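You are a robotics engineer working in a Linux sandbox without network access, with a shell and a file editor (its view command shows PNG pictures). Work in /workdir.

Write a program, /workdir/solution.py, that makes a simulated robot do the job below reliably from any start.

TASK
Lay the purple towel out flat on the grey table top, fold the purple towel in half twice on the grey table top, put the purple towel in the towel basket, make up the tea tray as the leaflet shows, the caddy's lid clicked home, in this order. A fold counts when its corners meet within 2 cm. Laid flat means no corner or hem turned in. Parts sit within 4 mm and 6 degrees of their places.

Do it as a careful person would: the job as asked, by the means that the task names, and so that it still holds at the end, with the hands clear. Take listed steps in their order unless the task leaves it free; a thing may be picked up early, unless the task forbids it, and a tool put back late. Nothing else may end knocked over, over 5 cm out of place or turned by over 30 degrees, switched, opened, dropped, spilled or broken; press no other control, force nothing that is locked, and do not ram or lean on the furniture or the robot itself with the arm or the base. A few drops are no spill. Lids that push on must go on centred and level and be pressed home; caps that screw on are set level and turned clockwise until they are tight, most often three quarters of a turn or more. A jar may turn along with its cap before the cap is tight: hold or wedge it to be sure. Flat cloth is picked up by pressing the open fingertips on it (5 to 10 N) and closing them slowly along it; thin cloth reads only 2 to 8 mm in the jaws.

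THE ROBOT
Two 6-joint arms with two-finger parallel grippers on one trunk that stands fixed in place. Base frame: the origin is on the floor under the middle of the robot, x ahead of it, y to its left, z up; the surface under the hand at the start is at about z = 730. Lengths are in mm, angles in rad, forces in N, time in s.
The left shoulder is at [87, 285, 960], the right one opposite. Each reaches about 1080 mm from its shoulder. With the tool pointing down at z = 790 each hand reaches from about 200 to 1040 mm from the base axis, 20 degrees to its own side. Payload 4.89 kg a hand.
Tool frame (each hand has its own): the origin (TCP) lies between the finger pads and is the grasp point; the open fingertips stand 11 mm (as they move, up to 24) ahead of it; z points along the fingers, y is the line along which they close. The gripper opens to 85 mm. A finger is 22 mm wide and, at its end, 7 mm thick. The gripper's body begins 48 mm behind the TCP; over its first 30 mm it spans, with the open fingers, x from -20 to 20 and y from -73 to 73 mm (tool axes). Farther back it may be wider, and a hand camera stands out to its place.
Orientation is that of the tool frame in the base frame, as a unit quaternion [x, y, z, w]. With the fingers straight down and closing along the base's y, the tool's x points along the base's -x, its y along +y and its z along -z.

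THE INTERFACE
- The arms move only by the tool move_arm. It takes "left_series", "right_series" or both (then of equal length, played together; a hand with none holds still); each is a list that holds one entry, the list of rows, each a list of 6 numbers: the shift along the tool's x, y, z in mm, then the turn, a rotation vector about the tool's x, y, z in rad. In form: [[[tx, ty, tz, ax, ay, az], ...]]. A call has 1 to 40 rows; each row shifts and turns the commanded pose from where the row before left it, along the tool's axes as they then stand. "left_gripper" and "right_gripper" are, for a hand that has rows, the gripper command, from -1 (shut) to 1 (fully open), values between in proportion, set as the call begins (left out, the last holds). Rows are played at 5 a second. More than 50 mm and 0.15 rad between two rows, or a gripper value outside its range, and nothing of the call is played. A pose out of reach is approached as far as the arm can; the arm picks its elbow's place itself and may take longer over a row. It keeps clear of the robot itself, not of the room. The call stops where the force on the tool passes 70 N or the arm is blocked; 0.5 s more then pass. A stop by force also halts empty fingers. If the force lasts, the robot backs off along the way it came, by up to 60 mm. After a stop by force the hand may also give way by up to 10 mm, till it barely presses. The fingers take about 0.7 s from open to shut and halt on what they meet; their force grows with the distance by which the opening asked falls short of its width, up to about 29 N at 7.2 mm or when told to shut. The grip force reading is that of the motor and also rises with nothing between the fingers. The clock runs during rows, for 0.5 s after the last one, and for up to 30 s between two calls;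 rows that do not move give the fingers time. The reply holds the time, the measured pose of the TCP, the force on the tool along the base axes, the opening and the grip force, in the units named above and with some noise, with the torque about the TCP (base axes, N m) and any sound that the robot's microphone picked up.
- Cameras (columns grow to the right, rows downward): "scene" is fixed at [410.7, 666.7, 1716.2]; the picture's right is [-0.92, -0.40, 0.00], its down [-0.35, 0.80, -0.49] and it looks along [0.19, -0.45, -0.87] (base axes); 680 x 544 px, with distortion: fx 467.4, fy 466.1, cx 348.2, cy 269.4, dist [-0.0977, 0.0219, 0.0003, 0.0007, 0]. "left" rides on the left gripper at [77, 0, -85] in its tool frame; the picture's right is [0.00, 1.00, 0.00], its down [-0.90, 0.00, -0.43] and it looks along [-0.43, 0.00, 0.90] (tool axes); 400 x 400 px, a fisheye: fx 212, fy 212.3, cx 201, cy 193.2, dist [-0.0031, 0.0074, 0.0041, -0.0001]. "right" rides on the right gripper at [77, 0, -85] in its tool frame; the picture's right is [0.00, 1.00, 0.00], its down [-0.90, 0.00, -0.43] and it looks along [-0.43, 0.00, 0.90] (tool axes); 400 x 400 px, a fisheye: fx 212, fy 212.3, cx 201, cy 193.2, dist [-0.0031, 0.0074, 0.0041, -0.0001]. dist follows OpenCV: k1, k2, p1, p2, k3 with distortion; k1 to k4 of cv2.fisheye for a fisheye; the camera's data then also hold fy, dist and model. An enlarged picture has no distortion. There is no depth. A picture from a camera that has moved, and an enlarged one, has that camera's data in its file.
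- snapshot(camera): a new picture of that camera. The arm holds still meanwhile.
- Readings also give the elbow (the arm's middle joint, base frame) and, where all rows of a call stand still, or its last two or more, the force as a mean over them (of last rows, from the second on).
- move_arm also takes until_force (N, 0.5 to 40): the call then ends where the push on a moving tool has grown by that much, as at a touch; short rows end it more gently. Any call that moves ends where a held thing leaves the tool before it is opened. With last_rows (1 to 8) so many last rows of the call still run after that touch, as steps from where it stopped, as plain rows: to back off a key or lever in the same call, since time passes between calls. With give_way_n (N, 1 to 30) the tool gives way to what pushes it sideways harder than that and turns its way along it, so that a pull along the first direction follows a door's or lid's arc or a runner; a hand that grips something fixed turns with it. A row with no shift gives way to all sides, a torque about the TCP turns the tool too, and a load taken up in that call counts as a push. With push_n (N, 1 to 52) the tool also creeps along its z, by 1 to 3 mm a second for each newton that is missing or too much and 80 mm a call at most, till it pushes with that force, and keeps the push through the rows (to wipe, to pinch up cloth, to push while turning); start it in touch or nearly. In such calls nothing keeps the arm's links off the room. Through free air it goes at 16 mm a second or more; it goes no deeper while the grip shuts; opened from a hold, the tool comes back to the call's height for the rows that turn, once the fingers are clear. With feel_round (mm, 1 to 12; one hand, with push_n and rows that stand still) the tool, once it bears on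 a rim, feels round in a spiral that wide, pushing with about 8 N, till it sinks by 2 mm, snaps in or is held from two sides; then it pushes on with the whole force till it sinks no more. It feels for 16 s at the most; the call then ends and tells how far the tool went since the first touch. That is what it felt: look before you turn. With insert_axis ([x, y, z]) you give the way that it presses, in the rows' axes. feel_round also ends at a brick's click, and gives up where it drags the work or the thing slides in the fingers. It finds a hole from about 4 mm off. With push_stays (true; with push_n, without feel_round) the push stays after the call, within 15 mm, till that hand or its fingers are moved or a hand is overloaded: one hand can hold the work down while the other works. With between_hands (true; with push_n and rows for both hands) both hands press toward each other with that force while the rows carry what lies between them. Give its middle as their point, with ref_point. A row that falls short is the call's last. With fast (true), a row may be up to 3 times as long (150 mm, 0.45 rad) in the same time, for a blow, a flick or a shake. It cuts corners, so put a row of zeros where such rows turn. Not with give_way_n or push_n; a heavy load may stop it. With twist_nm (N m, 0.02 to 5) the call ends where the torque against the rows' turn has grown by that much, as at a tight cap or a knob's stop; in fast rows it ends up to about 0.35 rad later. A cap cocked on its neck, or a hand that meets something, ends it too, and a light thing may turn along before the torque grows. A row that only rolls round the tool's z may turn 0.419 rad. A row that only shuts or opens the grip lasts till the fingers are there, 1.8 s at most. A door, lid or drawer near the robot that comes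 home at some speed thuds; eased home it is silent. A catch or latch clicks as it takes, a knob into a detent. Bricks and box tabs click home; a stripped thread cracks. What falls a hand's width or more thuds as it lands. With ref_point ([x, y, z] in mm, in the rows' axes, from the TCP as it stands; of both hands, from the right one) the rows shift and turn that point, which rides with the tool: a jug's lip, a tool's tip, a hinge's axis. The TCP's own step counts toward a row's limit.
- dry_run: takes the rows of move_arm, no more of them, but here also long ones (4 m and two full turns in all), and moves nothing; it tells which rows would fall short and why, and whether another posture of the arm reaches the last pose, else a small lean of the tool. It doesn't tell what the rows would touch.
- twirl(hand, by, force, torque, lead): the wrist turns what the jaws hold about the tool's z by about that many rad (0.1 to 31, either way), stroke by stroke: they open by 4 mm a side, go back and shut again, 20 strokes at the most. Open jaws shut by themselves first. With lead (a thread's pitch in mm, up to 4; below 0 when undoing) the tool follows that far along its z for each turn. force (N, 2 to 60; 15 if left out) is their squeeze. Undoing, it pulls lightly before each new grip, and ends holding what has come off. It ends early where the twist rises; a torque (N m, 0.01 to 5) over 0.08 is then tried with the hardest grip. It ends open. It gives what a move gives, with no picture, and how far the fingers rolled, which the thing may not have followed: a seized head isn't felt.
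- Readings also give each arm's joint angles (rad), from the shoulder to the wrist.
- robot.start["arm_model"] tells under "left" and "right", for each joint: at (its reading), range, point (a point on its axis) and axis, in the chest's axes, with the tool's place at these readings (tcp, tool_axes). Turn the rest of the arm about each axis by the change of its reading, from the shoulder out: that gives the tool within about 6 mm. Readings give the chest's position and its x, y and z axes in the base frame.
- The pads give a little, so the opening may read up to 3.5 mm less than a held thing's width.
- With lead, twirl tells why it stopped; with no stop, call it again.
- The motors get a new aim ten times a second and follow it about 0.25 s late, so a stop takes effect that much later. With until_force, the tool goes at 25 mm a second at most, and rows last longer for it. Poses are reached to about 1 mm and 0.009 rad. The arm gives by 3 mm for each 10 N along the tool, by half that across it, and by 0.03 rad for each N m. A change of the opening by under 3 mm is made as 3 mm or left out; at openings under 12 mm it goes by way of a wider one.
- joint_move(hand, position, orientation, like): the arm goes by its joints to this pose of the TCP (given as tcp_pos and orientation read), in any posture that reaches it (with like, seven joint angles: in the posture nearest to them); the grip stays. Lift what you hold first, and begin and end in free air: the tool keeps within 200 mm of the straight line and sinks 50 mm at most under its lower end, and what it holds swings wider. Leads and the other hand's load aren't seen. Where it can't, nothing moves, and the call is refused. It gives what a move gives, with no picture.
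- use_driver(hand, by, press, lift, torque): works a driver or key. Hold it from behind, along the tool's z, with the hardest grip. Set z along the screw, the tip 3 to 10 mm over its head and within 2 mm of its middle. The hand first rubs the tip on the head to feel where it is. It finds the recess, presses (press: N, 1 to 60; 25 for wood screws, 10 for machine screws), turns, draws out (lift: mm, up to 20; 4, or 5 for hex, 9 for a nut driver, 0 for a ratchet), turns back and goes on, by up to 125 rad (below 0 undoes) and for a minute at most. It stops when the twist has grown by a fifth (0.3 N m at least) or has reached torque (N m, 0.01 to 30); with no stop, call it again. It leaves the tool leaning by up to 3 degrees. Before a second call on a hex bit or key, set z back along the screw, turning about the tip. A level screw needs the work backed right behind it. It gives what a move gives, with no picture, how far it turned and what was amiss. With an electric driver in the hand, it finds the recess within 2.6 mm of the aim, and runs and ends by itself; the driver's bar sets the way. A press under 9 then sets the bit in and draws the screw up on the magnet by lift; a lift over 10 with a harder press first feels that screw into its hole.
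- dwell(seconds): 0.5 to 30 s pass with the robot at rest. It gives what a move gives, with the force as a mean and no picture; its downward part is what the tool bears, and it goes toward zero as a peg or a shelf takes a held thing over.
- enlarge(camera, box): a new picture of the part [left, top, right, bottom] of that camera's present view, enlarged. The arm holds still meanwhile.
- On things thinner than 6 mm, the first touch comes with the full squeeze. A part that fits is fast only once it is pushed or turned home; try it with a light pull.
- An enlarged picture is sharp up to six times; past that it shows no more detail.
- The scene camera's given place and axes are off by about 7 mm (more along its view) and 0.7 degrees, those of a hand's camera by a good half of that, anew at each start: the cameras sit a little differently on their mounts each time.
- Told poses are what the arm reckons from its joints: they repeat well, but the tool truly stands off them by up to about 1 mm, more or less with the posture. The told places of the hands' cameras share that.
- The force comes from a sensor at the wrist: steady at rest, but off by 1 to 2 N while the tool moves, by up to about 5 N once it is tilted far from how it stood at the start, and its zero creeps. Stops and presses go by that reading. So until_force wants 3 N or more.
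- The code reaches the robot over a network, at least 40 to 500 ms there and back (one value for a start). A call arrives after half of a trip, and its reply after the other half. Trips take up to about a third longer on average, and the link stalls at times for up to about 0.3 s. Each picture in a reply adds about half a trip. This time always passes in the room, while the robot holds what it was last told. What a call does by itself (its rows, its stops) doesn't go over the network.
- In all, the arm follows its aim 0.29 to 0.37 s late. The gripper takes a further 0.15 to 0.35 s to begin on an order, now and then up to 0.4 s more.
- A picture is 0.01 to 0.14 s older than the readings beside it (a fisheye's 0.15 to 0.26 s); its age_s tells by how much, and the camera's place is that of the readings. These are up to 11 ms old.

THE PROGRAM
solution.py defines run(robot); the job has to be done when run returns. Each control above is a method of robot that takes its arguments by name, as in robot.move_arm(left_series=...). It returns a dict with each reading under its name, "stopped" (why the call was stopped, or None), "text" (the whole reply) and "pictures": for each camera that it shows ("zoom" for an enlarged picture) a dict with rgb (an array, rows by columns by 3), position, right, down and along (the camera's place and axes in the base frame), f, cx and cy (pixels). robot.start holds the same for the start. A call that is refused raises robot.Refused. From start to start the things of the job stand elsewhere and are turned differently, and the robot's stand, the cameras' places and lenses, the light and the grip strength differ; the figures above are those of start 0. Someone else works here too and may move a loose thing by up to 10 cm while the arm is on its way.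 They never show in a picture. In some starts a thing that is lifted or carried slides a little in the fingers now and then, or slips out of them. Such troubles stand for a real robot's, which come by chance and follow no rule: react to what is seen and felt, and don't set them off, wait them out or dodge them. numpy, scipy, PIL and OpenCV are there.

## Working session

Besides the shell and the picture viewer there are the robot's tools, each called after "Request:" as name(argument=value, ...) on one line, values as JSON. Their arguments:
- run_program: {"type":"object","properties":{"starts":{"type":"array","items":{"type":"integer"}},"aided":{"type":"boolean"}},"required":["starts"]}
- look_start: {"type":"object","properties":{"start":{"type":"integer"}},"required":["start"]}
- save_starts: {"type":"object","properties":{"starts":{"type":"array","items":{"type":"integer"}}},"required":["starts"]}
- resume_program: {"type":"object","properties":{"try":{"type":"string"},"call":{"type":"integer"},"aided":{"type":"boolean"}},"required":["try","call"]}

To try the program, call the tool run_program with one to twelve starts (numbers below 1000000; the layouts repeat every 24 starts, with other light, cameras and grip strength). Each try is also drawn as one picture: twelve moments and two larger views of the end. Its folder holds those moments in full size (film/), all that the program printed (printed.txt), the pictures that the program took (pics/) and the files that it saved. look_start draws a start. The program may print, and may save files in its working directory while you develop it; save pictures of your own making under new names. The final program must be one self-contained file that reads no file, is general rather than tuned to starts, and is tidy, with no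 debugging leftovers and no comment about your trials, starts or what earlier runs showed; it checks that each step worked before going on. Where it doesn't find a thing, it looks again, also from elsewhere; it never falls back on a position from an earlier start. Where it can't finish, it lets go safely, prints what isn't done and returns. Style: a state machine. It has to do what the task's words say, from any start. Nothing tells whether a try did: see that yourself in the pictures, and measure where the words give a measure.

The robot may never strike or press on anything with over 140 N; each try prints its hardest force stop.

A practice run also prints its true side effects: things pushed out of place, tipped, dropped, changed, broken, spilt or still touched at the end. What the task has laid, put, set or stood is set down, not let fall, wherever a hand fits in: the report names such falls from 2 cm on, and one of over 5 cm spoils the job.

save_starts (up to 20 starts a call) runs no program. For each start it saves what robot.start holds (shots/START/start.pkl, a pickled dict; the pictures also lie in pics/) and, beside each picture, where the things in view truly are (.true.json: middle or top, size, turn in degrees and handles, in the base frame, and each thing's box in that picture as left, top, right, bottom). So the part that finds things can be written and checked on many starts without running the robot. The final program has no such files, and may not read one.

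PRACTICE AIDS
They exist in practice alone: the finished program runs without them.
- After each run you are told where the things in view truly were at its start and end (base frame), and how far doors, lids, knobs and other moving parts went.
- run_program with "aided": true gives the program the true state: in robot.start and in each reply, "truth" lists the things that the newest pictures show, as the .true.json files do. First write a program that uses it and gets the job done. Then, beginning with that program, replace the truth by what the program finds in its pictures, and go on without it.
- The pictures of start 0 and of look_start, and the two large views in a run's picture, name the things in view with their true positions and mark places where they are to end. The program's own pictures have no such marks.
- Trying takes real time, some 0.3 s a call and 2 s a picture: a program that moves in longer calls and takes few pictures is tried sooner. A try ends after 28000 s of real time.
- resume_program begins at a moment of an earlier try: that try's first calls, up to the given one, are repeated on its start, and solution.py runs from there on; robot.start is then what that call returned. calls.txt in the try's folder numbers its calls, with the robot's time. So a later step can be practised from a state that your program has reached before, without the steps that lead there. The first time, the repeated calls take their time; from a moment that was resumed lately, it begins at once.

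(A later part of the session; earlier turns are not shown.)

View /workdir/tmp/ts085a.png

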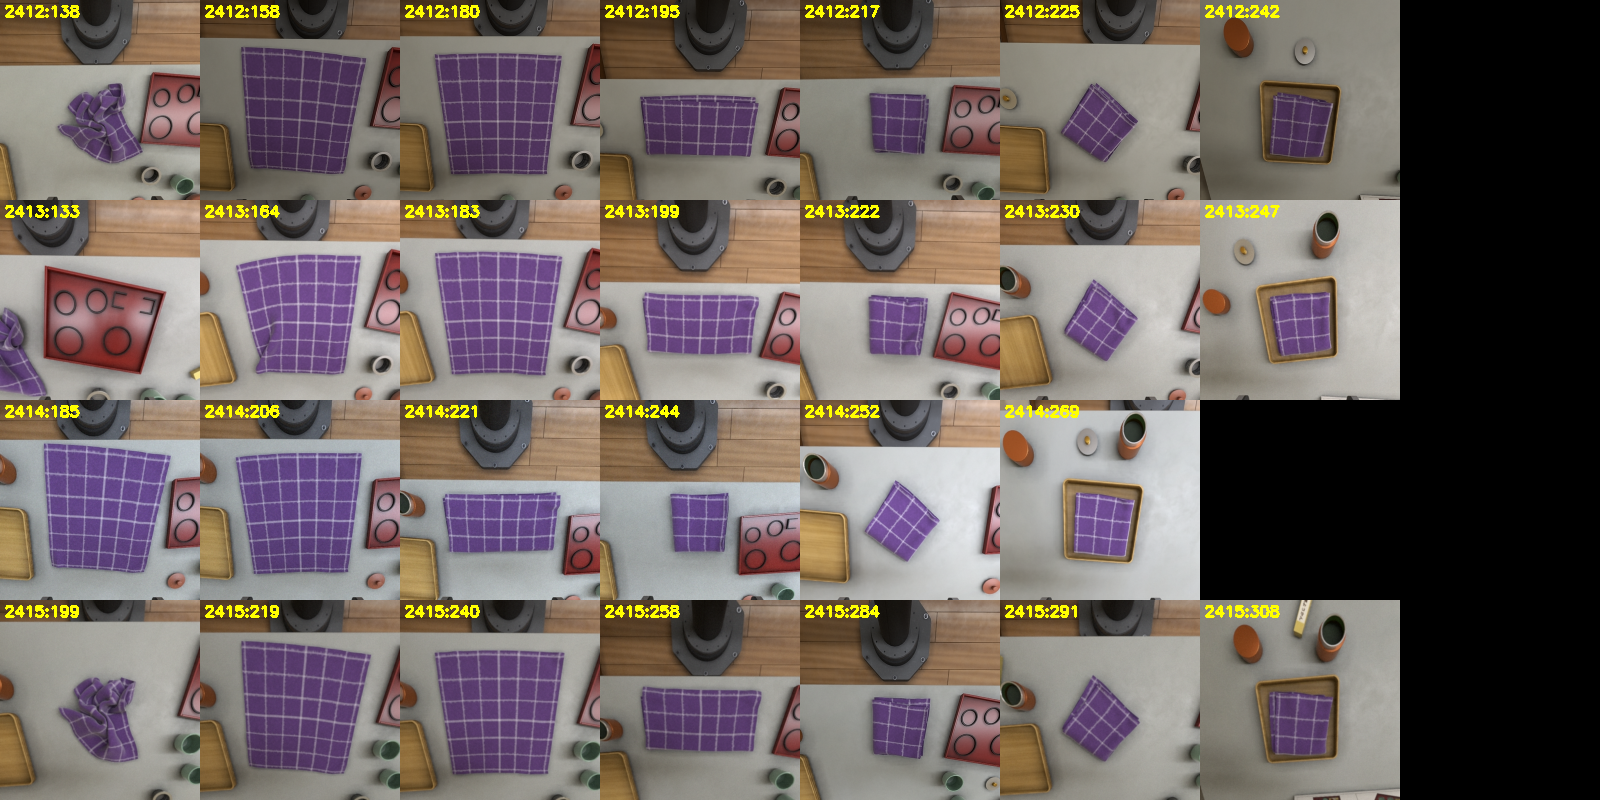

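View /workdir/tmp/ts085b.png

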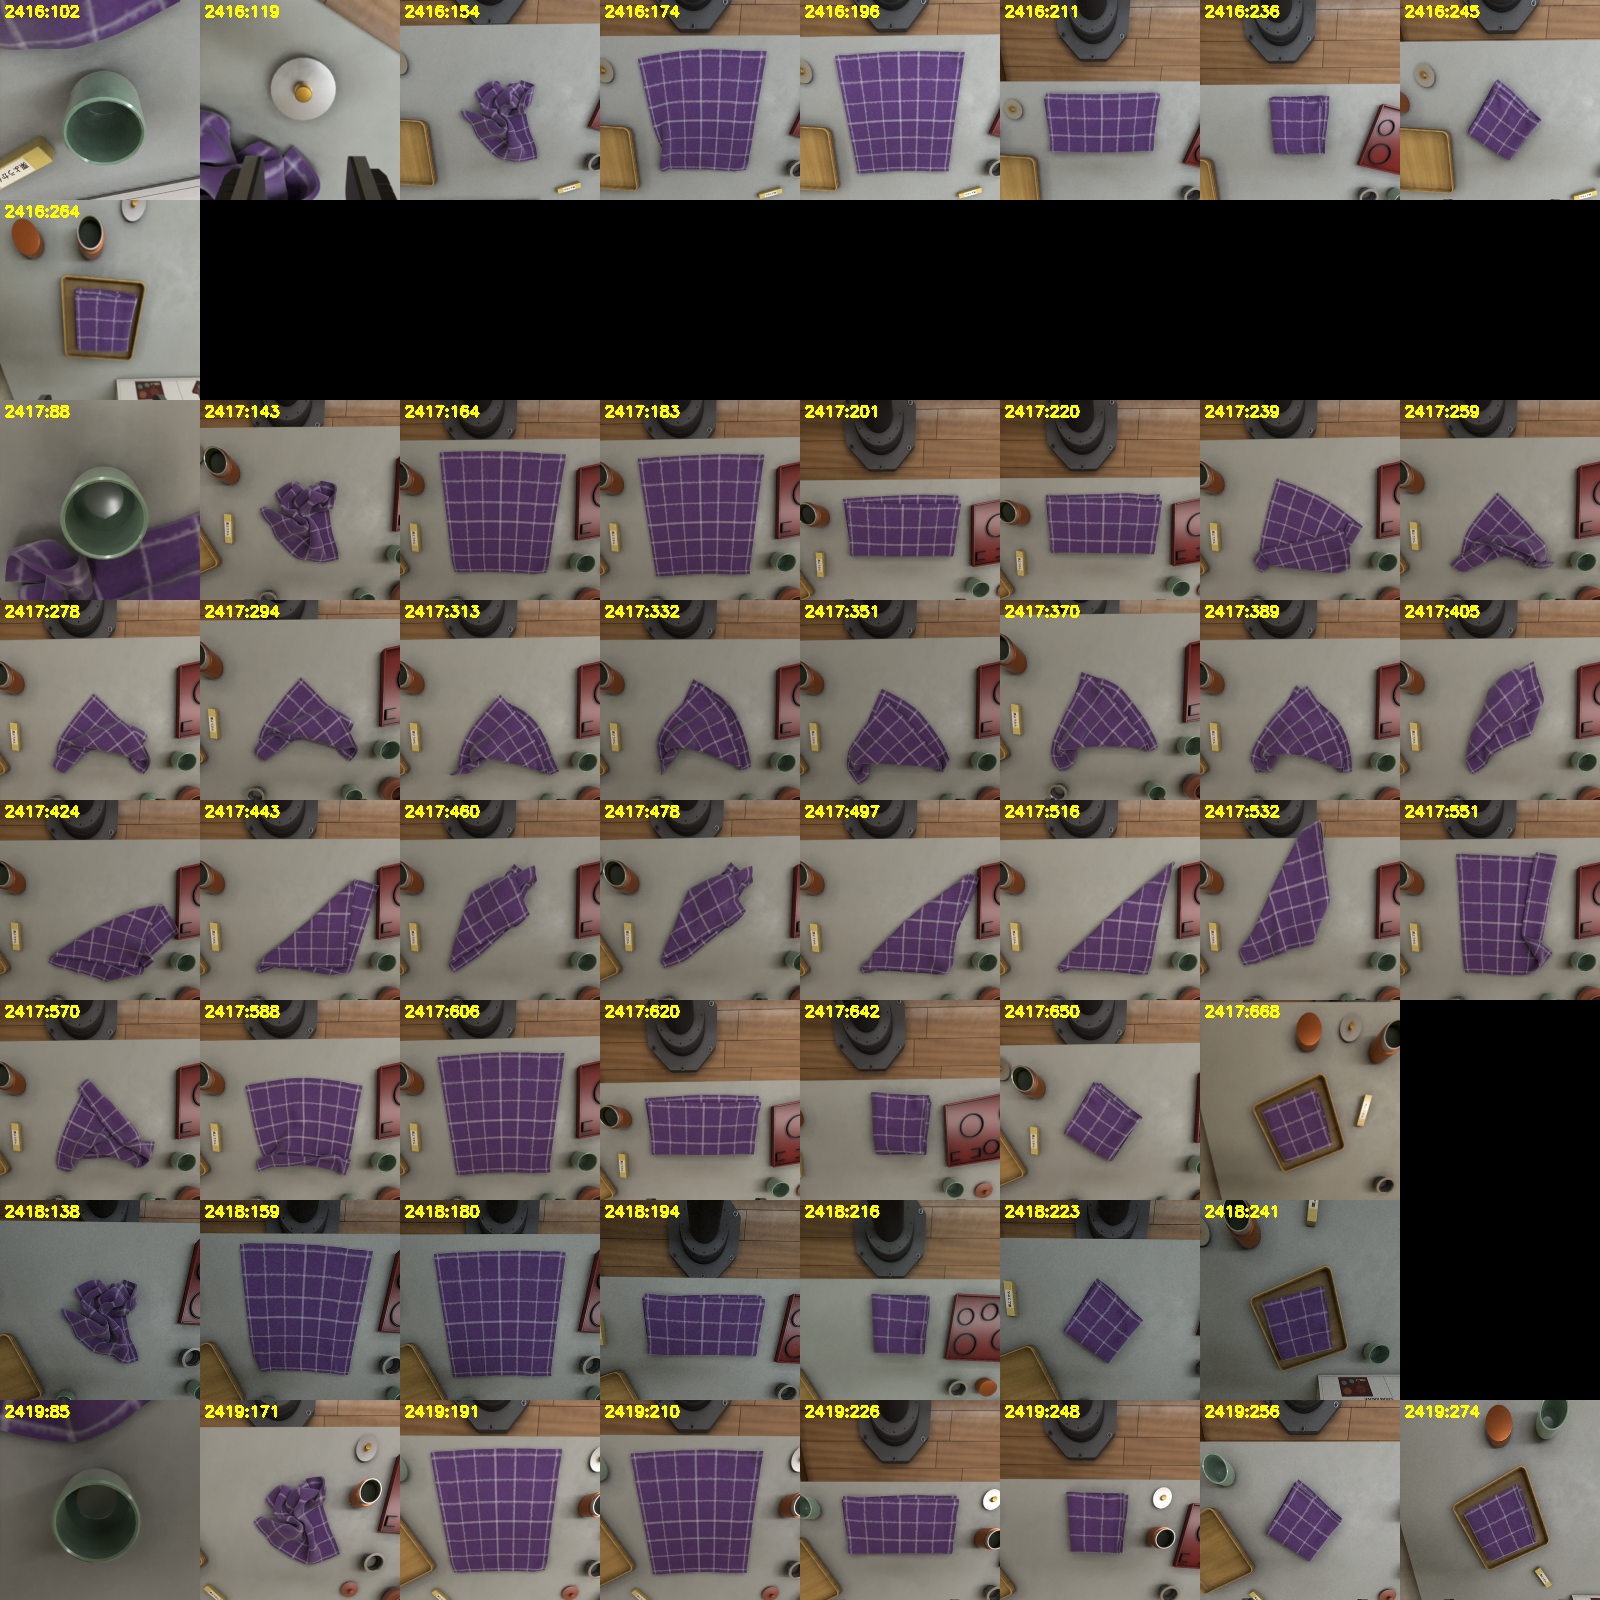

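View /workdir/tmp/ts085c.png

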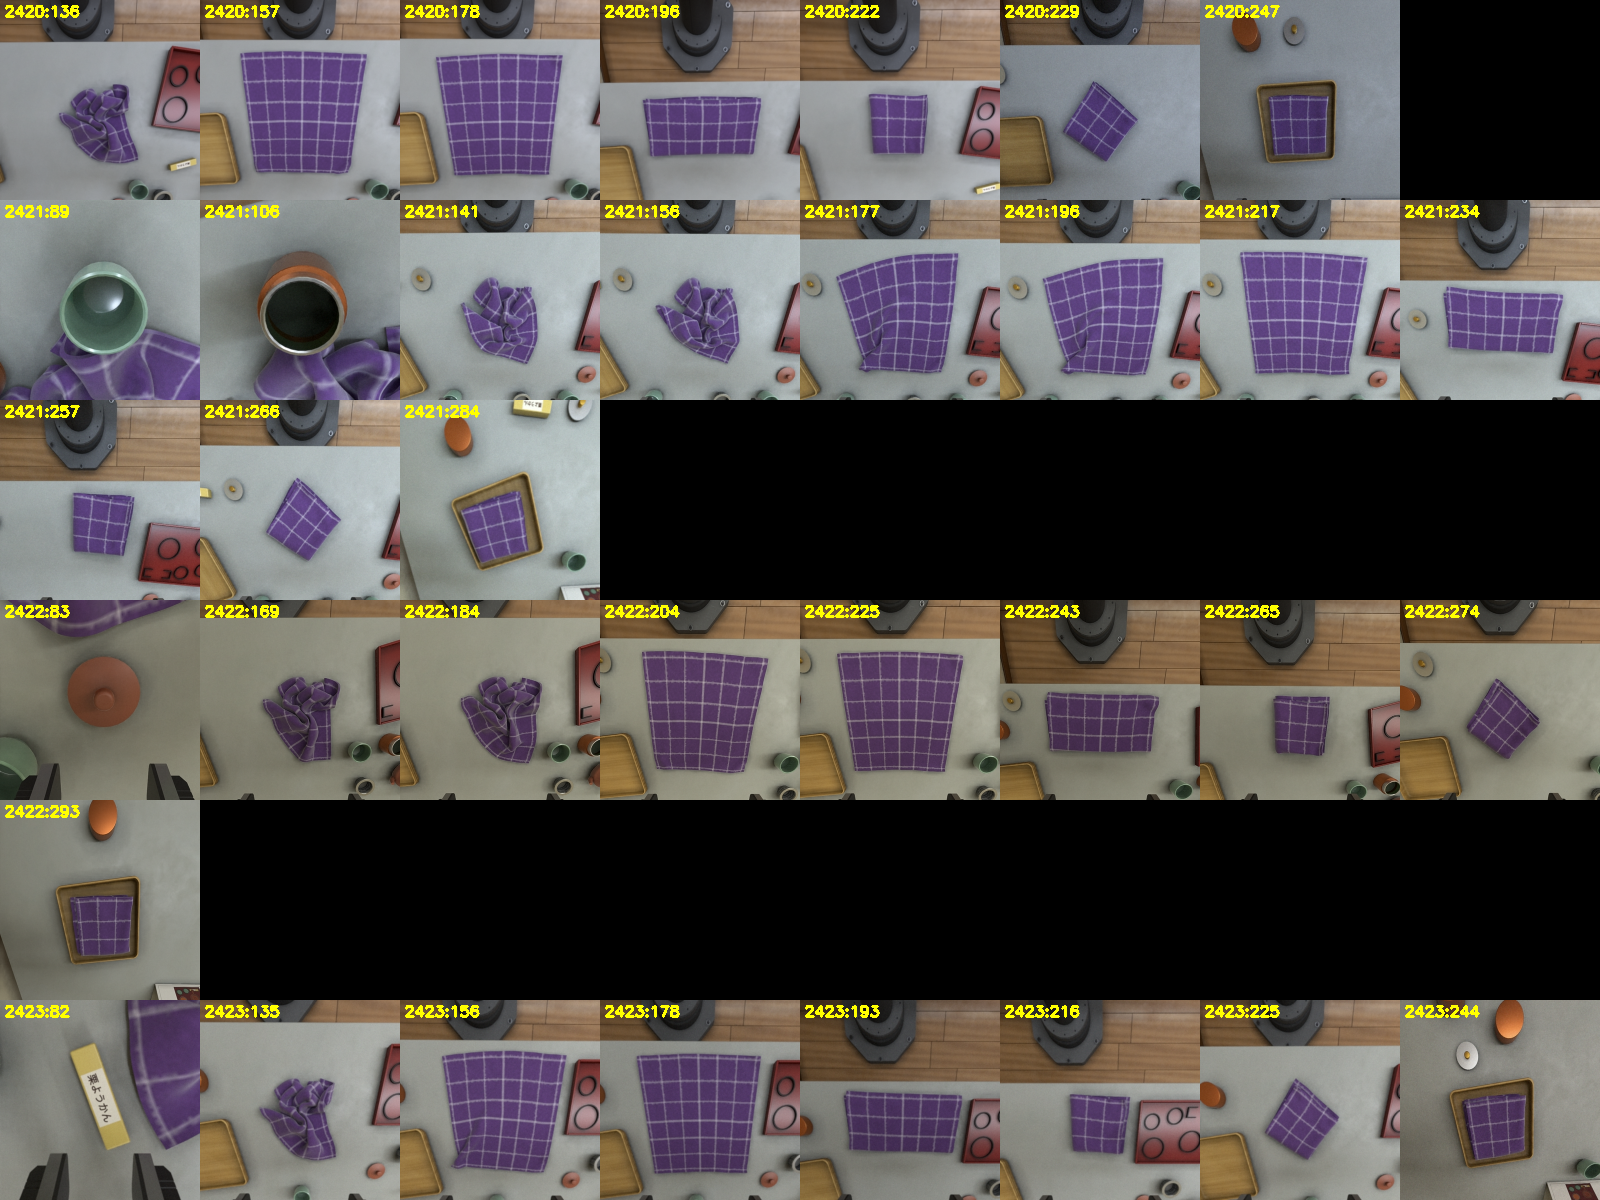

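```bash
cd /workdir; for r in runs/085_* runs/073_*; do echo $r $(stat -c %y $r/printed.txt | cut -c12-19) $(ls -l --time-style=+%T $r/pics | sed -n '2p;$p' | awk '{print $6}' | tr '\n' ' ') $(wc -l < $r/calls.txt); done; ls -t tmp/*.py | head -30; ls exp; cat tmp/model.py; cat exp/probe5.py; cat src/dev.py | cut -c1-260
```

```text
runs/085_start2412 01:57:50 00:00:00 00:00:00 408
runs/085_start2413 01:58:50 00:00:00 00:00:00 407
runs/085_start2414 01:58:52 00:00:00 00:00:00 439
runs/085_start2415 02:07:22 00:00:00 00:00:00 577
runs/085_start2416 02:01:19 00:00:00 00:00:00 451
runs/085_start2417 03:02:31 00:00:00 00:00:00 863
runs/085_start2418 02:00:34 00:00:00 00:00:00 412
runs/085_start2419 02:00:45 00:00:00 00:00:00 499
runs/085_start2420 02:06:59 00:00:00 00:00:00 534
runs/085_start2421 02:05:50 00:00:00 00:00:00 470
runs/085_start2422 02:02:17 00:00:00 00:00:00 465
runs/085_start2423 02:05:36 00:00:00 00:00:00 591
runs/073_start2400 23:49:33 00:00:00 00:00:00 450
runs/073_start2401 23:53:10 00:00:00 00:00:00 595
runs/073_start2402 00:10:11 00:00:00 00:00:00 644
runs/073_start2403 23:51:26 00:00:00 00:00:00 494
runs/073_start2404 23:52:36 00:00:00 00:00:00 492
runs/073_start2405 23:48:27 00:00:00 00:00:00 468
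runs/073_start2406 00:00:15 00:00:00 00:00:00 575
runs/073_start2407 23:49:33 00:00:00 00:00:00 492
runs/073_start2408 23:51:29 00:00:00 00:00:00 467
runs/073_start2409 23:45:07 00:00:00 00:00:00 403
runs/073_start2410 23:46:26 00:00:00 00:00:00 413
runs/073_start2411 23:48:14 00:00:00 00:00:00 465
tmp/bk.py
tmp/tidy1.py
tmp/before_tidy.py
tmp/rect.py
tmp/mc.py
tmp/v.py
tmp/callof.py
tmp/model.py
tmp/towelsheet.py
tmp/sheet.py
tmp/judge.py
tmp/shade.py
tmp/pa.py
tmp/fa.py
tmp/gr2.py
tmp/gr.py
tmp/state.py
tmp/smoke3.py
tmp/pv.py
tmp/smoke.py
tmp/why.py
tmp/pg.py
tmp/hm.py
tmp/tds.py
tmp/br.py
tmp/s4.py
tmp/cones.py
tmp/ed.py
tmp/tw1.py
tmp/s3.py
asm.py
b1.py
b2.py
b67.py
b69.py
b70.py
b71.py
b72.py
base.py
data1.py
e1.py
e10.py
e11.py
e12.py
e13.py
e14.py
e2.py
e3.py
e4.py
e5.py
e6.py
e7.py
e8.py
e9.py
full.py
g1.py
h1.py
i1.py
p1.py
p2.py
pk.py
probe1.py
probe2.py
probe3.py
probe4.py
probe5.py
r1.py
r2.py
r3.py
s1.py
s2.py
s3.py
s4.py
s5.py
s6.py
s7.py
s8.py
s9.py
t1.py
t2.py
t64.py
t65.py
t66.py
w1.py
MODEL=pickle.loads(__import__("base64").b64decode(b'gASVrQYAAAAAAAB9lCiMBGxlZnSUfZQojAJhdJRdlChHv8lme18b70pHv7X7k4m1IAhHAAAAAAAAAABHQACNfw7T2FpHP/+01qFh5PdHP/kisXBP9DRHv8mDUVi4J/pljAVyYW5nZZRdlChdlChHwAe8ifQKKHhHQAe8ifQKKHhlXZQoR7/6h2nsLORlRz//RrzoUzsQZV2UKEcAAAAAAAAAAEcAAAAAAAAAAGVdlChHP6HfuTibUgBHQAbmEoOQQtllXZQoR7/ybkOqebuuR0ATDxqfvnbJZV2UKEfAB7yJ9AooeEdAB7yJ9AooeGVdlChHwAhvRJEpiJBHQAhvRJEpiJBlZYwFcG9pbnSUXZQoXZQoR0BOAAAAAAAAR0B6QAAAAAAARwAAAAAAAAAAZV2UKEdAVczMzMzMzUdAccszMzMzM0cAAAAAAAAAAGVdlChHQFXMzMzMzM1HQHHLMzMzMzNHAAAAAAAAAABlXZQoR0A5mZmZmZmaR0B5YAAAAAAAR0B6dmZmZmZmZV2UKEdAd5szMzMzM0dAfcszMzMzM0dAcKTMzMzMzWVdlChHQHkszMzMzM1HQHYDMzMzMzNHQHCkzMzMzM1lXZQoR0B/SzMzMzMzR0B3PmZmZmZmR0BkxmZmZmZmZWWMBGF4aXOUXZQoXZQoRwAAAAAAAAAARwAAAAAAAAAAR7/wAAAAAAAAZV2UKEe/yTqSowVTJkc/719v0h/y5UcAAAAAAAAAAGVdlChHAAAAAAAAAABHAAAAAAAAAABHAAAAAAAAAABlXZQoR7/JOpKjBVMmRz/vX2/SH/LlRwAAAAAAAAAAZV2UKEc/yTqSowVTJke/719v0h/y5UcAAAAAAAAAAGVdlChHP+9fb9If8uVHP8k6kqMFUyZHv1o24uscQy1lXZQoRz9aNuLrHEMtRz8qNuLrHEMtRz/wAAAAAAAAZWWMBnNsaWRlc5RdlCiJiYmJiYmJZYwDdGNwlF2UKEdAf0ZmZmZmZkdAdz5mZmZmZkdAOBmZmZmZmmWMCXRvb2xfYXhlc5RdlChdlChHv/AAAAAAAABHP019v0h/y5JHP1o24uscQy1lXZQoRz9Nfb9If8uSRz/wAAAAAAAAR78qNuLrHEMtZV2UKEe/Wjbi6xxDLUe/Kjbi6xxDLUe/8AAAAAAAAGVldYwFcmlnaHSUfZQoaANdlChHP9aTINmUW2xHP9FHrhR64UhHAAAAAAAAAABHP/tEKE384xVHP/+VYZEUj9pHP/kh/y5I6KdHP9aemNzbN8plaAVdlChdlChHwAe8ifQKKHhHQAe8ifQKKHhlXZQoR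7/6h2nsLORlRz//RrzoUzsQZV2UKEcAAAAAAAAAAEcAAAAAAAAAAGVdlChHP6HfuTibUgBHQAbmEoOQQtllXZQoR7/ybkOqebuuR0ATDxqfvnbJZV2UKEfAB7yJ9AooeEdAB7yJ9AooeGVdlChHwAhvRJEpiJBHQAhvRJEpiJBlZWgOXZQoXZQoR0BOAAAAAAAAR8B6QAAAAAAARwAAAAAAAAAAZV2UKEdAKJmZmZmZmkfAcigAAAAAAEcAAAAAAAAAAGVdlChHQCiZmZmZmZpHwHIoAAAAAABHAAAAAAAAAABlXZQoR0BkgAAAAAAAR8B3ZMzMzMzNR0B5mZmZmZmaZV2UKEdAf2TMzMzMzUfAbzZmZmZmZkdAb/mZmZmZmmVdlChHQHymZmZmZmZHwGBQAAAAAABHQG/5mZmZmZplXZQoR0CBQmZmZmZmR8BYAAAAAAAAR0BjdmZmZmZmZWVoF12UKF2UKEcAAAAAAAAAAEcAAAAAAAAAAEc/8AAAAAAAAGVdlChHv9YcrAgxJulHP+4HX2/SH/NHAAAAAAAAAABlXZQoRwAAAAAAAAAARwAAAAAAAAAARwAAAAAAAAAAZV2UKEe/1hysCDEm6Uc/7gdfb9If80cAAAAAAAAAAGVdlChHP9YcrAgxJulHv+4HX2/SH/NHAAAAAAAAAABlXZQoR7/uB19v0h/zR7/WHKwIMSbpRz8qNuLrHEMtZV2UKEe/Kjbi6xxDLUcAAAAAAAAAAEe/8AAAAAAAAGVlaCBdlCiJiYmJiYmJZWgiXZQoR0CBQZmZmZmaR8BYAAAAAAAAR0ArZmZmZmZmZWgkXZQoXZQoR7/wAAAAAAAARz9DqSowVTJhRz8qNuLrHEMtZV2UKEc/Q6kqMFUyYUc/8AAAAAAAAEcAAAAAAAAAAGVdlChHvyo24uscQy1HAAAAAAAAAABHv/AAAAAAAABlZXV1Lg=='))
def run(robot):
    spy=Spy(robot)
    pics={h:spy.snapshot(camera=h)['pictures'][h] for h in SIDES}
    r=spy.move_arm(left_series=[[[0.]*6]],right_series=[[[0.]*6]])
    spy.start={**r,'pictures':pics,'arm_model':MODEL}
    job=Job(spy); SPY[:]=[spy,job]; tw=job.towel
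    spy.snapshot(camera='scene'); k=np.array(spy.truth['purple towel'][0]['own_corners'])
    tw.near_corners=k[[3,2],:2]-[4,0]; tw.holders=list(SIDES); tw.let_go(80,24); tw.folds=1; tw.spreads=2; tw.by_hem=True
    job.fold_first=lambda: None
    TUNES.update(calls=200)
    job.run()
# ======================= DEV ONLY =======================
import json, os, pickle, time, sys
def start_no():
    try: return int(os.getcwd().split('start')[-1])
    except Exception: return 0
LOG=open('log.txt','a') if 'runs' in os.getcwd() else sys.stdout
def log(*a):
    np.set_printoptions(precision=1,suppress=True,linewidth=200)
    print(*a,file=LOG,flush=True)
class Spy:
    """wraps robot: logs calls, keeps truth"""
    def __init__(s,robot):
        s.robot=robot; s.start=robot.start; s.Refused=robot.Refused; s.truth={}; s.n=s.n0=0; s.note(robot.start); s.t0=time.time()
    def note(s,r):
        L=r.get('truth') or []
        for n in {t['name'] for t in L}:
            new=[t for t in L if t['name']==n]
            if n=='celadon cup' and len(new)==1 and n in s.truth:
                old=sorted(s.truth[n],key=lambda t:distance(t['centre'],new[0]['centre']))
                if len(old)==2: new=new+old[1:]
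                elif distance(old[0]['centre'],new[0]['centre'])>50: new=new+old
            s.truth[n]=new
    def __getattr__(s,name):
        f=getattr(s.robot,name)
        def g(**k):
            r=f(**k); s.n+=1; s.note(r); s.last=r
            if name=='move_arm':
                for h in SIDES:
                    if h+'_series' in k:
                        p=pose_from(r[h+'_tcp_pos'],Rotation.from_quat(r[h+'_orientation']).as_matrix())
                        log(f"   #{s.n} {r['clock']} {h[0]} {np.round(p,1).tolist()} F{r[h+'_contact_force']} w{r[h+'_grip_width']} g{r[h+'_grip_force']} j{r[h+'_joint angles'][6]*57.3:.0f}",{a:b for a,b in k.items() if not a.endswith(('series','gripper'))} or
            else: log(f'   #{s.n} {name} {k}')
            return r
        return g
def keep(name,view,**extra):
    with open(name+'.pkl','wb') as f: pickle.dump(dict(picture={k:v for k,v in view.picture.items() if k!='rgb'},png=cv2.imencode('.png',view.rgb)[1],**extra),f)
def NOTE(*a): log('  *',*[round(float(x),2) if isinstance(x,(float,np.floating)) else x for x in a])
NAMES={'teapot':'clay teapot','strainer':'tea strainer','teapot lid':'clay teapot lid','caddy':'copper caddy','inner lid':'inner caddy lid','outer lid':'outer caddy lid','cup':'celadon cup','sweet':'wrapped sweet','tray':'lacquer tea tray','basket':'towel bask
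def true_place(spy,kind,near):
    L=spy.truth.get(NAMES[upright(kind)])
    if not L: return None
    t=min(L,key=lambda t:distance(t['centre'],near)); c=np.array(t['centre'][:2],float)
    if kind=='teapot': c-=turned([-10,-21.5],t['yaw'])
    return np.array([*c,t['foot_top_z'][0],t['yaw'],t['tilt']])
KN=[0]
def KEEP(view,outline): KN[0]+=1; keep(f'towel{KN[0]}',view,outline=outline,grey=view.grey,position=view.position,axes=view.axes)
TUNES={}
def TUNE(k,v): return TUNES.get(k,v)
def towel_truth(spy,label):
    t=spy.truth['purple towel'][0]; k=np.array(t['own_corners']); log('TOWEL',label,k.astype(int).tolist(),t['lies_open'],t['top_z']); return k
def world_errors(spy,world):
    for kind,p in [('tray',world.tray),('basket',world.basket)]+[(q.kind,q.place) for q in world.parts]:
        t=true_place(spy,kind,p)
        if t is not None: log('  err',kind,p,t[:2]-p[:2],round(wrap(t[3]-p[3],90 if kind=='basket' else 360),1) if kind in('tray','basket','teapot','sweet') else '')
def dump_state(job,name='state.pkl'):
    w=job.world; d={k:v for k,v in vars(w).items() if k!='parts'}
    d['parts']=[(p.kind,p.place,None if p.step is None else [i for i,s in enumerate(LEAFLET) if s is p.step][0]) for p in w.parts]
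    pickle.dump((d,job.rig.mounts,job.rig.greys,job.towel.zone,job.tray_home,job.towel.folds,job.stowed,job.corners,[job.towel.loose_corner]),open(name,'wb'))
def load_state(job,state):
    d,job.rig.mounts,job.rig.greys,job.towel.zone,job.tray_home,job.towel.folds,job.stowed,job.corners=state[:8]; job.towel.loose_corner=state[8][0] if len(state)>8 and state[8] and state[8][0] is not None else np.zeros(2)
    vars(job.world).update(d); job.world.parts=[Part(k,np.array(p),None if i is None else LEAFLET[i]) for k,p,i in d['parts']]
    job.rig.arms['right'].right_limit=job.world.right+30; job.surveyor.calibrated=set(SIDES)

SPY=[None]
def spread_of(k): return max(distance(a,b) for a in k for b in k)
def STATE(job,state):
    spy=SPY[0]
    if spy.n-spy.n0>TUNE('calls',750): raise RuntimeError('dev call limit')
    log(f'=== {state} call {spy.n} real {time.time()-spy.t0:.0f}')
    if job.world.tray is not None:
        try: dump_state(job,f'state{spy.n}.pkl')
        except Exception as e: log('dump',e)
def JUDGED(job,tidy):
    spy=SPY[0]
    if 'purple towel' in spy.truth:
        t=spy.truth['purple towel'][0]; k=np.array(t['own_corners'])
        log('TOWEL folds',job.towel.folds,'ok' if tidy else 'BAD','spread %.0f'%spread_of(k),k.astype(int).tolist(),t['lies_open'],t['top_z'])
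    if tidy and job.towel.folds==TUNE('undo',-1):
        TUNES['undo']=-1; log('UNDO'); return 'spread'
    if tidy and not job.towel.folds and job.towel.spreads<TUNE('respread',0): return 'spread'
    if not tidy and TUNE('skip',0) and (job.towel.spreads>=TUNE('skip',0) or job.towel.overhang()<40):
        log('SKIP towel'); job.stowed=True; return 'return_tray'
def KEEP_PART(view,part,seat,found):
    KN[0]+=1; spy=SPY[0]; t=true_place(spy,part.kind,seat); tt=true_place(spy,'tray',seat)
    keep(f'part{KN[0]}',view,kind=part.kind,seat=seat,found=found,true=t,grey=view.grey,position=view.position,axes=view.axes)
    if t is not None and tt is not None:
        s=local_point(tt[:4],(*part.step.seat,0)); log('PART',part.kind,'true off',t[:2]-s[:2],'z',t[2],'yaw',round(wrap(t[3]-tt[3]),1),'tilt',t[4],'tray err',tt[:2]-SPY[1].world.tray[:2])
def resumed(robot):
    spy=Spy(robot); spy.n=spy.n0=CALL0
    pics={h:spy.snapshot(camera=h)['pictures'][h] for h in SIDES}
    r=spy.move_arm(left_series=[[[0.]*6]],right_series=[[[0.]*6]])
    spy.start={**r,'pictures':pics,'arm_model':MODEL}
    job=Job(spy); SPY[:]=[spy,job]; load_state(job,SAVED); return spy,job
def dev_run(robot,at=None):
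    import traceback
    if at: spy,job=resumed(robot)
    else: spy=Spy(robot); job=Job(spy); SPY[:]=[spy,job]
    job.MOST_VISITS={**job.MOST_VISITS,'survey':TUNE('surveys',5)}
    if TUNE('only','')=='tray': job.stowed=True
    if TUNE('only','')=='towel': job.return_tray=lambda: None
    try: job.run(*([at] if at else []))
    except Exception: log(traceback.format_exc()); print(traceback.format_exc())
    log('real',time.time()-spy.t0)
def KEEP_FAIL(view,kind,place):
    KN[0]+=1; keep(f'fail{KN[0]}',view,kind=kind,place=place,grey=view.grey,position=view.position,axes=view.axes); log('saved fail',KN[0])
def TRUE_OFF(kind,expected,pose):
    t=true_place(SPY[0],kind,expected)
    return '' if t is None else ('true',turned(t[:3]-expected[:3],-pose[3]),'tilt',t[4])

def shot(spy,side,name,target=None,radius=60):
    rig=SPY[1].rig
    v=rig.picture(side,np.array(target,float),radius); cv2.imwrite(name+'.png',np.ascontiguousarray(v.rgb[...,::-1])); return v
def rel(spy,label):
    t=spy.truth['purple towel'][0]; k=np.array(t['own_corners'])
    log('CORNERS',label,'spread %.0f'%spread_of(k),k[0].astype(int).tolist(),(k[1:]-k[0]).astype(int).tolist(),t['lies_open'],t['top_z'],'mid',t['centre']); return k
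def peek(spy,label):
    spy.snapshot(camera='scene'); return rel(spy,label)
def watch(side,target,az,dist,elev):
    rig=SPY[1].rig
    cam=np.array(target,float)-dist*np.array([*(heading(az)*np.cos(np.radians(elev))),-np.sin(np.radians(elev))])
    pose=np.array([*cam,az,90-elev-25.5,0]); pose=shifted(pose,-tool_axes(pose)@CAMERA_ON_TOOL)
    log('watch',pose,rig.arms[side].reaches(pose)); rig.travel({side:pose},grip=85,wait=3)
def TRACE(e):
    import traceback
    return '' if isinstance(e,Trouble) else 'UNEXPECTED '+traceback.format_exc()

def FLIP_SLIP(towel,arcs):
    if TUNE('slip_fold',0)==towel.folds+1:
        TUNES['slip_fold']=0; rig=towel.rig; log('FORCED SLIP')
        rig.move({s:a[1:TUNE('slip_at',6)] for s,a in arcs.items()}); s=TUNE('slip_side','right'); rig.grip([s],25); rig.grip([s],0); raise Slip('forced')
```

```bash
cd /workdir && ls runs | awk -F_ '{print $1}' | uniq -c | tail -45 | tr '\n' ';'; echo; grep -l "stow" runs/0[5-8]*/printed.txt | tr '\n' ' '; nproc; uptime
```

```text
      1 039;      8 040;      1 041;      1 042;      1 043;      1 044;      1 045;      1 046;      1 047;     12 048;      1 049;      8 050;      1 051;      1 053;      1 054;      1 055;      1 056;      1 057;      1 058;     12 060;      1 061;      1 062;      1 063;      4 064;      6 065;      8 066;     12 067;      1 068;     12 069;     12 070;     12 071;     12 072;     12 073;      1 074;      1 075;      1 076;      1 077;      1 078;      1 079;      1 080;      1 081;      1 082;      1 083;      1 084;     12 085;
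runs/065_start179/printed.txt 2
 03:18:24 up 20:48,  0 users,  load average: 0.00, 0.00, 0.00
```

```bash
cd /workdir && cat tmp/mc.py; python3 tmp/mc.py | tail -40; grep -h "^TOWEL folds [12] ok" runs/07[12]_*/log.txt | head -60; for f in exp/b70.py exp/b71.py exp/b72.py exp/t66.py; do echo $f; cat $f; done
```

```text
import numpy as np
rng=np.random.default_rng(0); N=200000
def sim(mL=(6,6),mR=(-4,10),dx=0,dy=0,measured=False,rej=None,sx=(6,5),me=2):
    n=lambda m,s: rng.normal(m,s,N)
    c=n(0,2.4)
    eL=np.c_[n(mL[0],sx[0]),n(mL[1],1.8)+c]; eR=np.c_[n(mR[0],sx[1]),n(mR[1],1.8)+c]
    NL=np.zeros((N,2)); FL=eL
    d=np.c_[-eR[:,0]+n(-1.3,2),eR[:,1]-19+n(0,2.7)]   # NR-FR
    hL,hR=eL+rng.normal(0,me,(N,2)),eR+rng.normal(0,me,(N,2))
    if measured: FR=hL/2-np.c_[-hR[:,0]-1.3,hR[:,1]-19]/2+np.c_[n(dx,2.7),n(dy,2.1)]
    else: FR=np.c_[np.minimum(0,eL[:,0])-np.minimum(0,d[:,0])+n(2.5+dx,2.7),FL[:,1]+n(-0.7+dy,2.1)]
    K=np.stack([NL,FL,FR,FR+d],1)
    sp=lambda K: np.linalg.norm(K[:,:,None]-K[:,None],axis=-1).max((1,2))
    B=K*[0.75,0.8]+np.array([[0,0],[-4.7,7.4],[-3.5,9.6],[-7.7,10.8]])+rng.normal(0,1.5,K.shape)
    ok=np.ones(N,bool) if rej is None else (np.linalg.norm(hL-rej[1],axis=1)<rej[0])&(np.linalg.norm(hR-rej[2],axis=1)<rej[0])
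    f1=np.maximum(np.linalg.norm(eL,axis=1),np.linalg.norm(eR,axis=1))
    return 'keep %.2f first>20 %.3f table %.1f >20 %.3f basket %.1f >20 %.3f any %.3f'%(ok.mean(),(f1[ok]>20).mean(),sp(K)[ok].mean(),(sp(K)[ok]>20).mean(),sp(B)[ok].mean(),(sp(B)[ok]>20).mean(),(np.maximum(sp(K),sp(B))[ok]>20).mean())
if __name__=='__main__':
  print('072     ',sim(mR=(-9,10),dy=2))
  print('now     ',sim())
  for mL,mR,dx,dy in [((3,6),(-2,10),0,0),((3,6),(-2,10),-2,0),((3,5),(-2,9),-1,-1),((3,4),(0,8),-1,0),((2,6),(0,10),-2,-2)]:
    print(mL,mR,dx,dy); print('   plain',sim(mL,mR,dx,dy)); print('   meas ',sim(mL,mR,dx,dy,True))
    for r in (12,10): print('   rej',r,sim(mL,mR,dx,dy,True,(r,(2,5),(0,10))))
072      keep 1.00 first>20 0.087 table 15.5 >20 0.133 basket 16.5 >20 0.144 any 0.253
now      keep 1.00 first>20 0.027 table 14.3 >20 0.073 basket 15.5 >20 0.080 any 0.143
(3, 6) (-2, 10) 0 0
   plain keep 1.00 first>20 0.009 table 13.6 >20 0.047 basket 15.7 >20 0.089 any 0.130
   meas  keep 1.00 first>20 0.010 table 13.0 >20 0.019 basket 17.1 >20 0.160 any 0.173
   rej 12 keep 0.87 first>20 0.001 table 12.5 >20 0.009 basket 17.0 >20 0.146 any 0.153
   rej 10 keep 0.74 first>20 0.000 table 12.3 >20 0.007 basket 16.9 >20 0.137 any 0.142
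(3, 6) (-2, 10) -2 0
   plain keep 1.00 first>20 0.010 table 13.5 >20 0.046 basket 15.9 >20 0.102 any 0.140
   meas  keep 1.00 first>20 0.009 table 13.1 >20 0.021 basket 17.4 >20 0.191 any 0.205
   rej 12 keep 0.87 first>20 0.001 table 12.7 >20 0.010 basket 17.3 >20 0.177 any 0.185
   rej 10 keep 0.74 first>20 0.000 table 12.5 >20 0.009 basket 17.2 >20 0.165 any 0.172
(3, 5) (-2, 9) -1 -1
   plain keep 1.00 first>20 0.006 table 14.4 >20 0.086 basket 14.9 >20 0.049 any 0.127
   meas  keep 1.00 first>20 0.007 table 13.3 >20 0.027 basket 16.5 >20 0.116 any 0.138
   rej 12 keep 0.87 first>20 0.000 table 12.9 >20 0.016 basket 16.4 >20 0.105 any 0.118
   rej 10 keep 0.74 first>20 0.000 table 12.7 >20 0.012 basket 16.3 >20 0.097 any 0.107
(3, 4) (0, 8) -1 0
   plain keep 1.00 first>20 0.004 table 14.6 >20 0.091 basket 14.9 >20 0.049 any 0.128
   meas  keep 1.00 first>20 0.004 table 13.7 >20 0.038 basket 17.0 >20 0.152 any 0.178
   rej 12 keep 0.88 first>20 0.000 table 13.3 >20 0.023 basket 16.9 >20 0.141 any 0.158
   rej 10 keep 0.75 first>20 0.000 table 13.1 >20 0.017 basket 16.8 >20 0.133 any 0.146
(2, 6) (0, 10) -2 -2
   plain keep 1.00 first>20 0.006 table 14.3 >20 0.076 basket 15.4 >20 0.071 any 0.137
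   meas  keep 1.00 first>20 0.006 table 13.4 >20 0.029 basket 16.6 >20 0.118 any 0.140
   rej 12 keep 0.89 first>20 0.001 table 13.1 >20 0.021 basket 16.4 >20 0.101 any 0.118
   rej 10 keep 0.76 first>20 0.000 table 12.9 >20 0.018 basket 16.3 >20 0.091 any 0.106
TOWEL folds 1 ok spread 323 [[522, 184, 742], [509, -129, 740], [521, -139, 734], [518, 176, 735]] 0.52 746.0
TOWEL folds 2 ok spread 17 [[520, 179, 740], [519, 184, 747], [527, 169, 760], [517, 171, 733]] 0.27 762.0
TOWEL folds 2 ok spread 18 [[562, -45, 739], [557, -42, 746], [575, -45, 760], [567, -52, 733]] 0.27 761.0
TOWEL folds 2 ok spread 21 [[692, -530, 737], [685, -529, 742], [697, -528, 760], [706, -530, 737]] 0.27 764.0
TOWEL folds 1 ok spread 322 [[483, 56, 737], [470, -255, 738], [481, -266, 736], [484, 48, 733]] 0.5 747.0
TOWEL folds 2 ok spread 12 [[483, 51, 738], [479, 53, 745], [488, 45, 756], [485, 44, 733]] 0.26 762.0
TOWEL folds 2 ok spread 12 [[516, -179, 738], [513, -182, 745], [525, -180, 756], [522, -182, 733]] 0.26 761.0
TOWEL folds 2 ok spread 17 [[626, -381, 737], [623, -380, 744], [625, -384, 759], [635, -392, 737]] 0.26 764.0
TOWEL folds 1 ok spread 320 [[558, 150, 735], [552, -161, 733], [564, -170, 733], [566, 148, 733]] 0.5 746.0
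TOWEL folds 2 ok spread 21 [[558, 144, 733], [548, 145, 743], [564, 139, 759], [569, 141, 733]] 0.26 763.0
TOWEL folds 2 ok spread 23 [[609, -76, 733], [602, -84, 743], [617, -76, 759], [619, -69, 733]] 0.26 762.0
TOWEL folds 2 ok spread 30 [[807, -390, 737], [806, -396, 747], [807, -386, 756], [820, -369, 737]] 0.26 763.0
TOWEL folds 1 ok spread 319 [[516, 331, 738], [510, 16, 738], [517, 12, 733], [520, 328, 733]] 0.51 745.0
TOWEL folds 2 ok spread 14 [[514, 326, 738], [515, 330, 749], [518, 316, 757], [519, 323, 733]] 0.27 774.0
TOWEL folds 2 ok spread 18 [[562, 101, 738], [559, 105, 749], [575, 96, 757], [567, 104, 733]] 0.26 757.0
TOWEL folds 2 ok spread 15 [[544, -134, 739], [542, -127, 746], [544, -142, 759], [554, -136, 737]] 0.26 766.0
TOWEL folds 1 ok spread 321 [[464, 167, 738], [456, -141, 737], [475, -154, 733], [473, 165, 737]] 0.51 746.0
TOWEL folds 2 ok spread 22 [[462, 161, 736], [461, 160, 747], [482, 155, 761], [472, 158, 734]] 0.26 766.0
TOWEL folds 2 ok spread 21 [[516, -66, 735], [516, -67, 747], [533, -55, 760], [524, -59, 734]] 0.26 766.0
TOWEL folds 2 ok spread 20 [[665, -423, 737], [663, -421, 746], [670, -410, 761], [680, -411, 738]] 0.26 768.0
TOWEL folds 1 ok spread 325 [[568, 126, 739], [553, -188, 735], [570, -199, 733], [566, 116, 733]] 0.51 745.0
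TOWEL folds 2 ok spread 20 [[568, 122, 737], [565, 131, 746], [581, 119, 756], [566, 113, 733]] 0.27 764.0
TOWEL folds 2 ok spread 19 [[612, -105, 737], [604, -102, 746], [622, -96, 756], [619, -112, 733]] 0.27 763.0
TOWEL folds 2 ok spread 21 [[825, -505, 737], [814, -503, 747], [820, -495, 758], [835, -505, 737]] 0.26 765.0
TOWEL folds 1 ok spread 323 [[569, 108, 742], [554, -203, 738], [568, -215, 733], [564, 101, 736]] 0.51 747.0
TOWEL folds 2 ok spread 16 [[570, 100, 738], [561, 108, 744], [575, 101, 759], [565, 94, 733]] 0.26 764.0
TOWEL folds 2 ok spread 15 [[615, -116, 738], [604, -118, 744], [618, -112, 759], [617, -123, 733]] 0.27 763.0
TOWEL folds 2 ok spread 20 [[727, -436, 739], [715, -440, 741], [719, -433, 758], [735, -441, 737]] 0.26 768.0
TOWEL folds 1 ok spread 321 [[559, 184, 733], [549, -125, 734], [574, -137, 734], [570, 181, 733]] 0.52 747.0
TOWEL folds 2 ok spread 28 [[560, 184, 733], [555, 190, 745], [577, 172, 761], [572, 180, 733]] 0.27 766.0
TOWEL folds 2 ok spread 28 [[613, -46, 733], [606, -46, 745], [633, -40, 761], [623, -38, 733]] 0.27 764.0
TOWEL folds 2 ok spread 25 [[726, -323, 737], [717, -321, 745], [736, -319, 761], [742, -318, 737]] 0.27 767.0
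TOWEL folds 1 ok spread 322 [[527, 213, 737], [524, -101, 737], [535, -109, 733], [531, 208, 733]] 0.51 746.0
TOWEL folds 2 ok spread 17 [[525, 208, 738], [529, 216, 746], [537, 201, 759], [529, 204, 733]] 0.26 763.0
TOWEL folds 2 ok spread 17 [[569, -18, 738], [565, -11, 746], [582, -13, 759], [575, -18, 733]] 0.26 761.0
TOWEL folds 2 ok spread 20 [[755, -334, 738], [747, -327, 743], [758, -328, 761], [766, -333, 737]] 0.27 763.0
TOWEL folds 1 ok spread 324 [[519, 95, 739], [495, -215, 733], [520, -229, 734], [516, 88, 733]] 0.52 745.0
TOWEL folds 2 ok spread 23 [[519, 93, 737], [519, 99, 749], [539, 87, 758], [516, 85, 733]] 0.26 764.0
TOWEL folds 2 ok spread 24 [[557, -138, 737], [551, -135, 748], [573, -126, 759], [561, -145, 733]] 0.27 763.0
TOWEL folds 2 ok spread 22 [[705, -460, 737], [697, -455, 741], [707, -441, 759], [719, -459, 737]] 0.27 762.0
TOWEL folds 1 ok spread 325 [[525, 205, 741], [506, -108, 736], [517, -120, 733], [514, 196, 733]] 0.51 746.0
TOWEL folds 2 ok spread 15 [[523, 200, 739], [519, 202, 747], [527, 195, 759], [513, 191, 733]] 0.26 764.0
TOWEL folds 2 ok spread 14 [[558, -20, 739], [555, -23, 747], [565, -20, 759], [560, -33, 733]] 0.26 764.0
TOWEL folds 2 ok spread 18 [[690, -357, 737], [687, -359, 744], [689, -356, 758], [705, -357, 737]] 0.26 764.0
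TOWEL folds 1 ok spread 320 [[529, 193, 743], [519, -118, 740], [523, -127, 733], [518, 188, 736]] 0.51 746.0
TOWEL folds 2 ok spread 13 [[529, 191, 740], [521, 191, 747], [526, 179, 761], [518, 185, 733]] 0.25 761.0
TOWEL folds 2 ok spread 14 [[567, -25, 740], [563, -30, 746], [576, -34, 760], [565, -36, 733]] 0.26 760.0
TOWEL folds 2 ok spread 16 [[650, -340, 737], [646, -344, 745], [654, -347, 762], [662, -344, 737]] 0.26 762.0
TOWEL folds 1 ok spread 320 [[486, 119, 743], [478, -194, 740], [473, -201, 736], [472, 114, 736]] 0.51 747.0
TOWEL folds 2 ok spread 18 [[486, 118, 740], [480, 117, 747], [474, 105, 753], [471, 112, 733]] 0.27 762.0
TOWEL folds 2 ok spread 18 [[518, -98, 740], [516, -103, 747], [523, -115, 753], [514, -112, 733]] 0.27 762.0
TOWEL folds 2 ok spread 14 [[660, -431, 739], [660, -433, 746], [668, -443, 754], [670, -435, 737]] 0.26 764.0
TOWEL folds 1 ok spread 318 [[573, 217, 736], [564, -94, 738], [572, -101, 733], [581, 216, 733]] 0.51 746.0
TOWEL folds 2 ok spread 19 [[569, 213, 734], [570, 214, 749], [574, 195, 760], [579, 213, 733]] 0.26 760.0
TOWEL folds 2 ok spread 20 [[612, -9, 734], [612, -8, 748], [629, -18, 759], [618, -2, 733]] 0.26 759.0
TOWEL folds 2 ok spread 15 [[750, -332, 737], [746, -328, 746], [761, -331, 761], [757, -320, 737]] 0.27 762.0
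TOWEL folds 1 ok spread 325 [[526, 286, 741], [510, -25, 735], [526, -39, 733], [520, 277, 734]] 0.51 746.0
TOWEL folds 2 ok spread 22 [[524, 280, 738], [520, 283, 748], [539, 281, 759], [519, 271, 733]] 0.26 761.0
TOWEL folds 2 ok spread 21 [[563, 60, 738], [559, 58, 748], [572, 72, 758], [568, 51, 733]] 0.26 760.0
TOWEL folds 2 ok spread 23 [[663, -270, 737], [661, -266, 743], [673, -263, 758], [667, -285, 737]] 0.26 765.0
exp/b70.py
def run(robot):
    n=start_no(); i=n%12
    TUNES.update(surveys=5,skip=5,calls=800,only='towel',f1l=41,f1r=63,f2=48)
    instrument()
    log('TUNES',TUNES)
    dev_run(robot)
exp/b71.py
def run(robot):
    n=start_no(); i=n%12
    TUNES.update(surveys=5,skip=5,calls=800,only='towel',s1=7,f2=46)
    if i%3==0: TUNES.update(f1l=39,f1r=27)
    if i%3==1: TUNES.update(f1l=39,f1r=29,t1=35,z1=9,ow=24)
    if i%3==2: TUNES.update(f1l=39,f1r=29,t1=35,z1=9,ow=24,t2=25,z2=17)
    instrument()
    log('TUNES',TUNES)
    dev_run(robot)
exp/b72.py
def run(robot):
    n=start_no(); i=n%12
    TUNES.update(surveys=5,skip=4,calls=800,only='towel')
    if i%2: TUNES.update(t2=35,z2=19)
    instrument()
    log('TUNES',TUNES)
    dev_run(robot)
exp/t66.py
def run(robot):
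    TUNES.update(surveys=5,skip=8,calls=800)
    undo={196:1,199:2,201:1,202:2}.get(start_no())
    if undo: TUNES.update(undo=undo,only='towel',calls=520)
    dev_run(robot)
```

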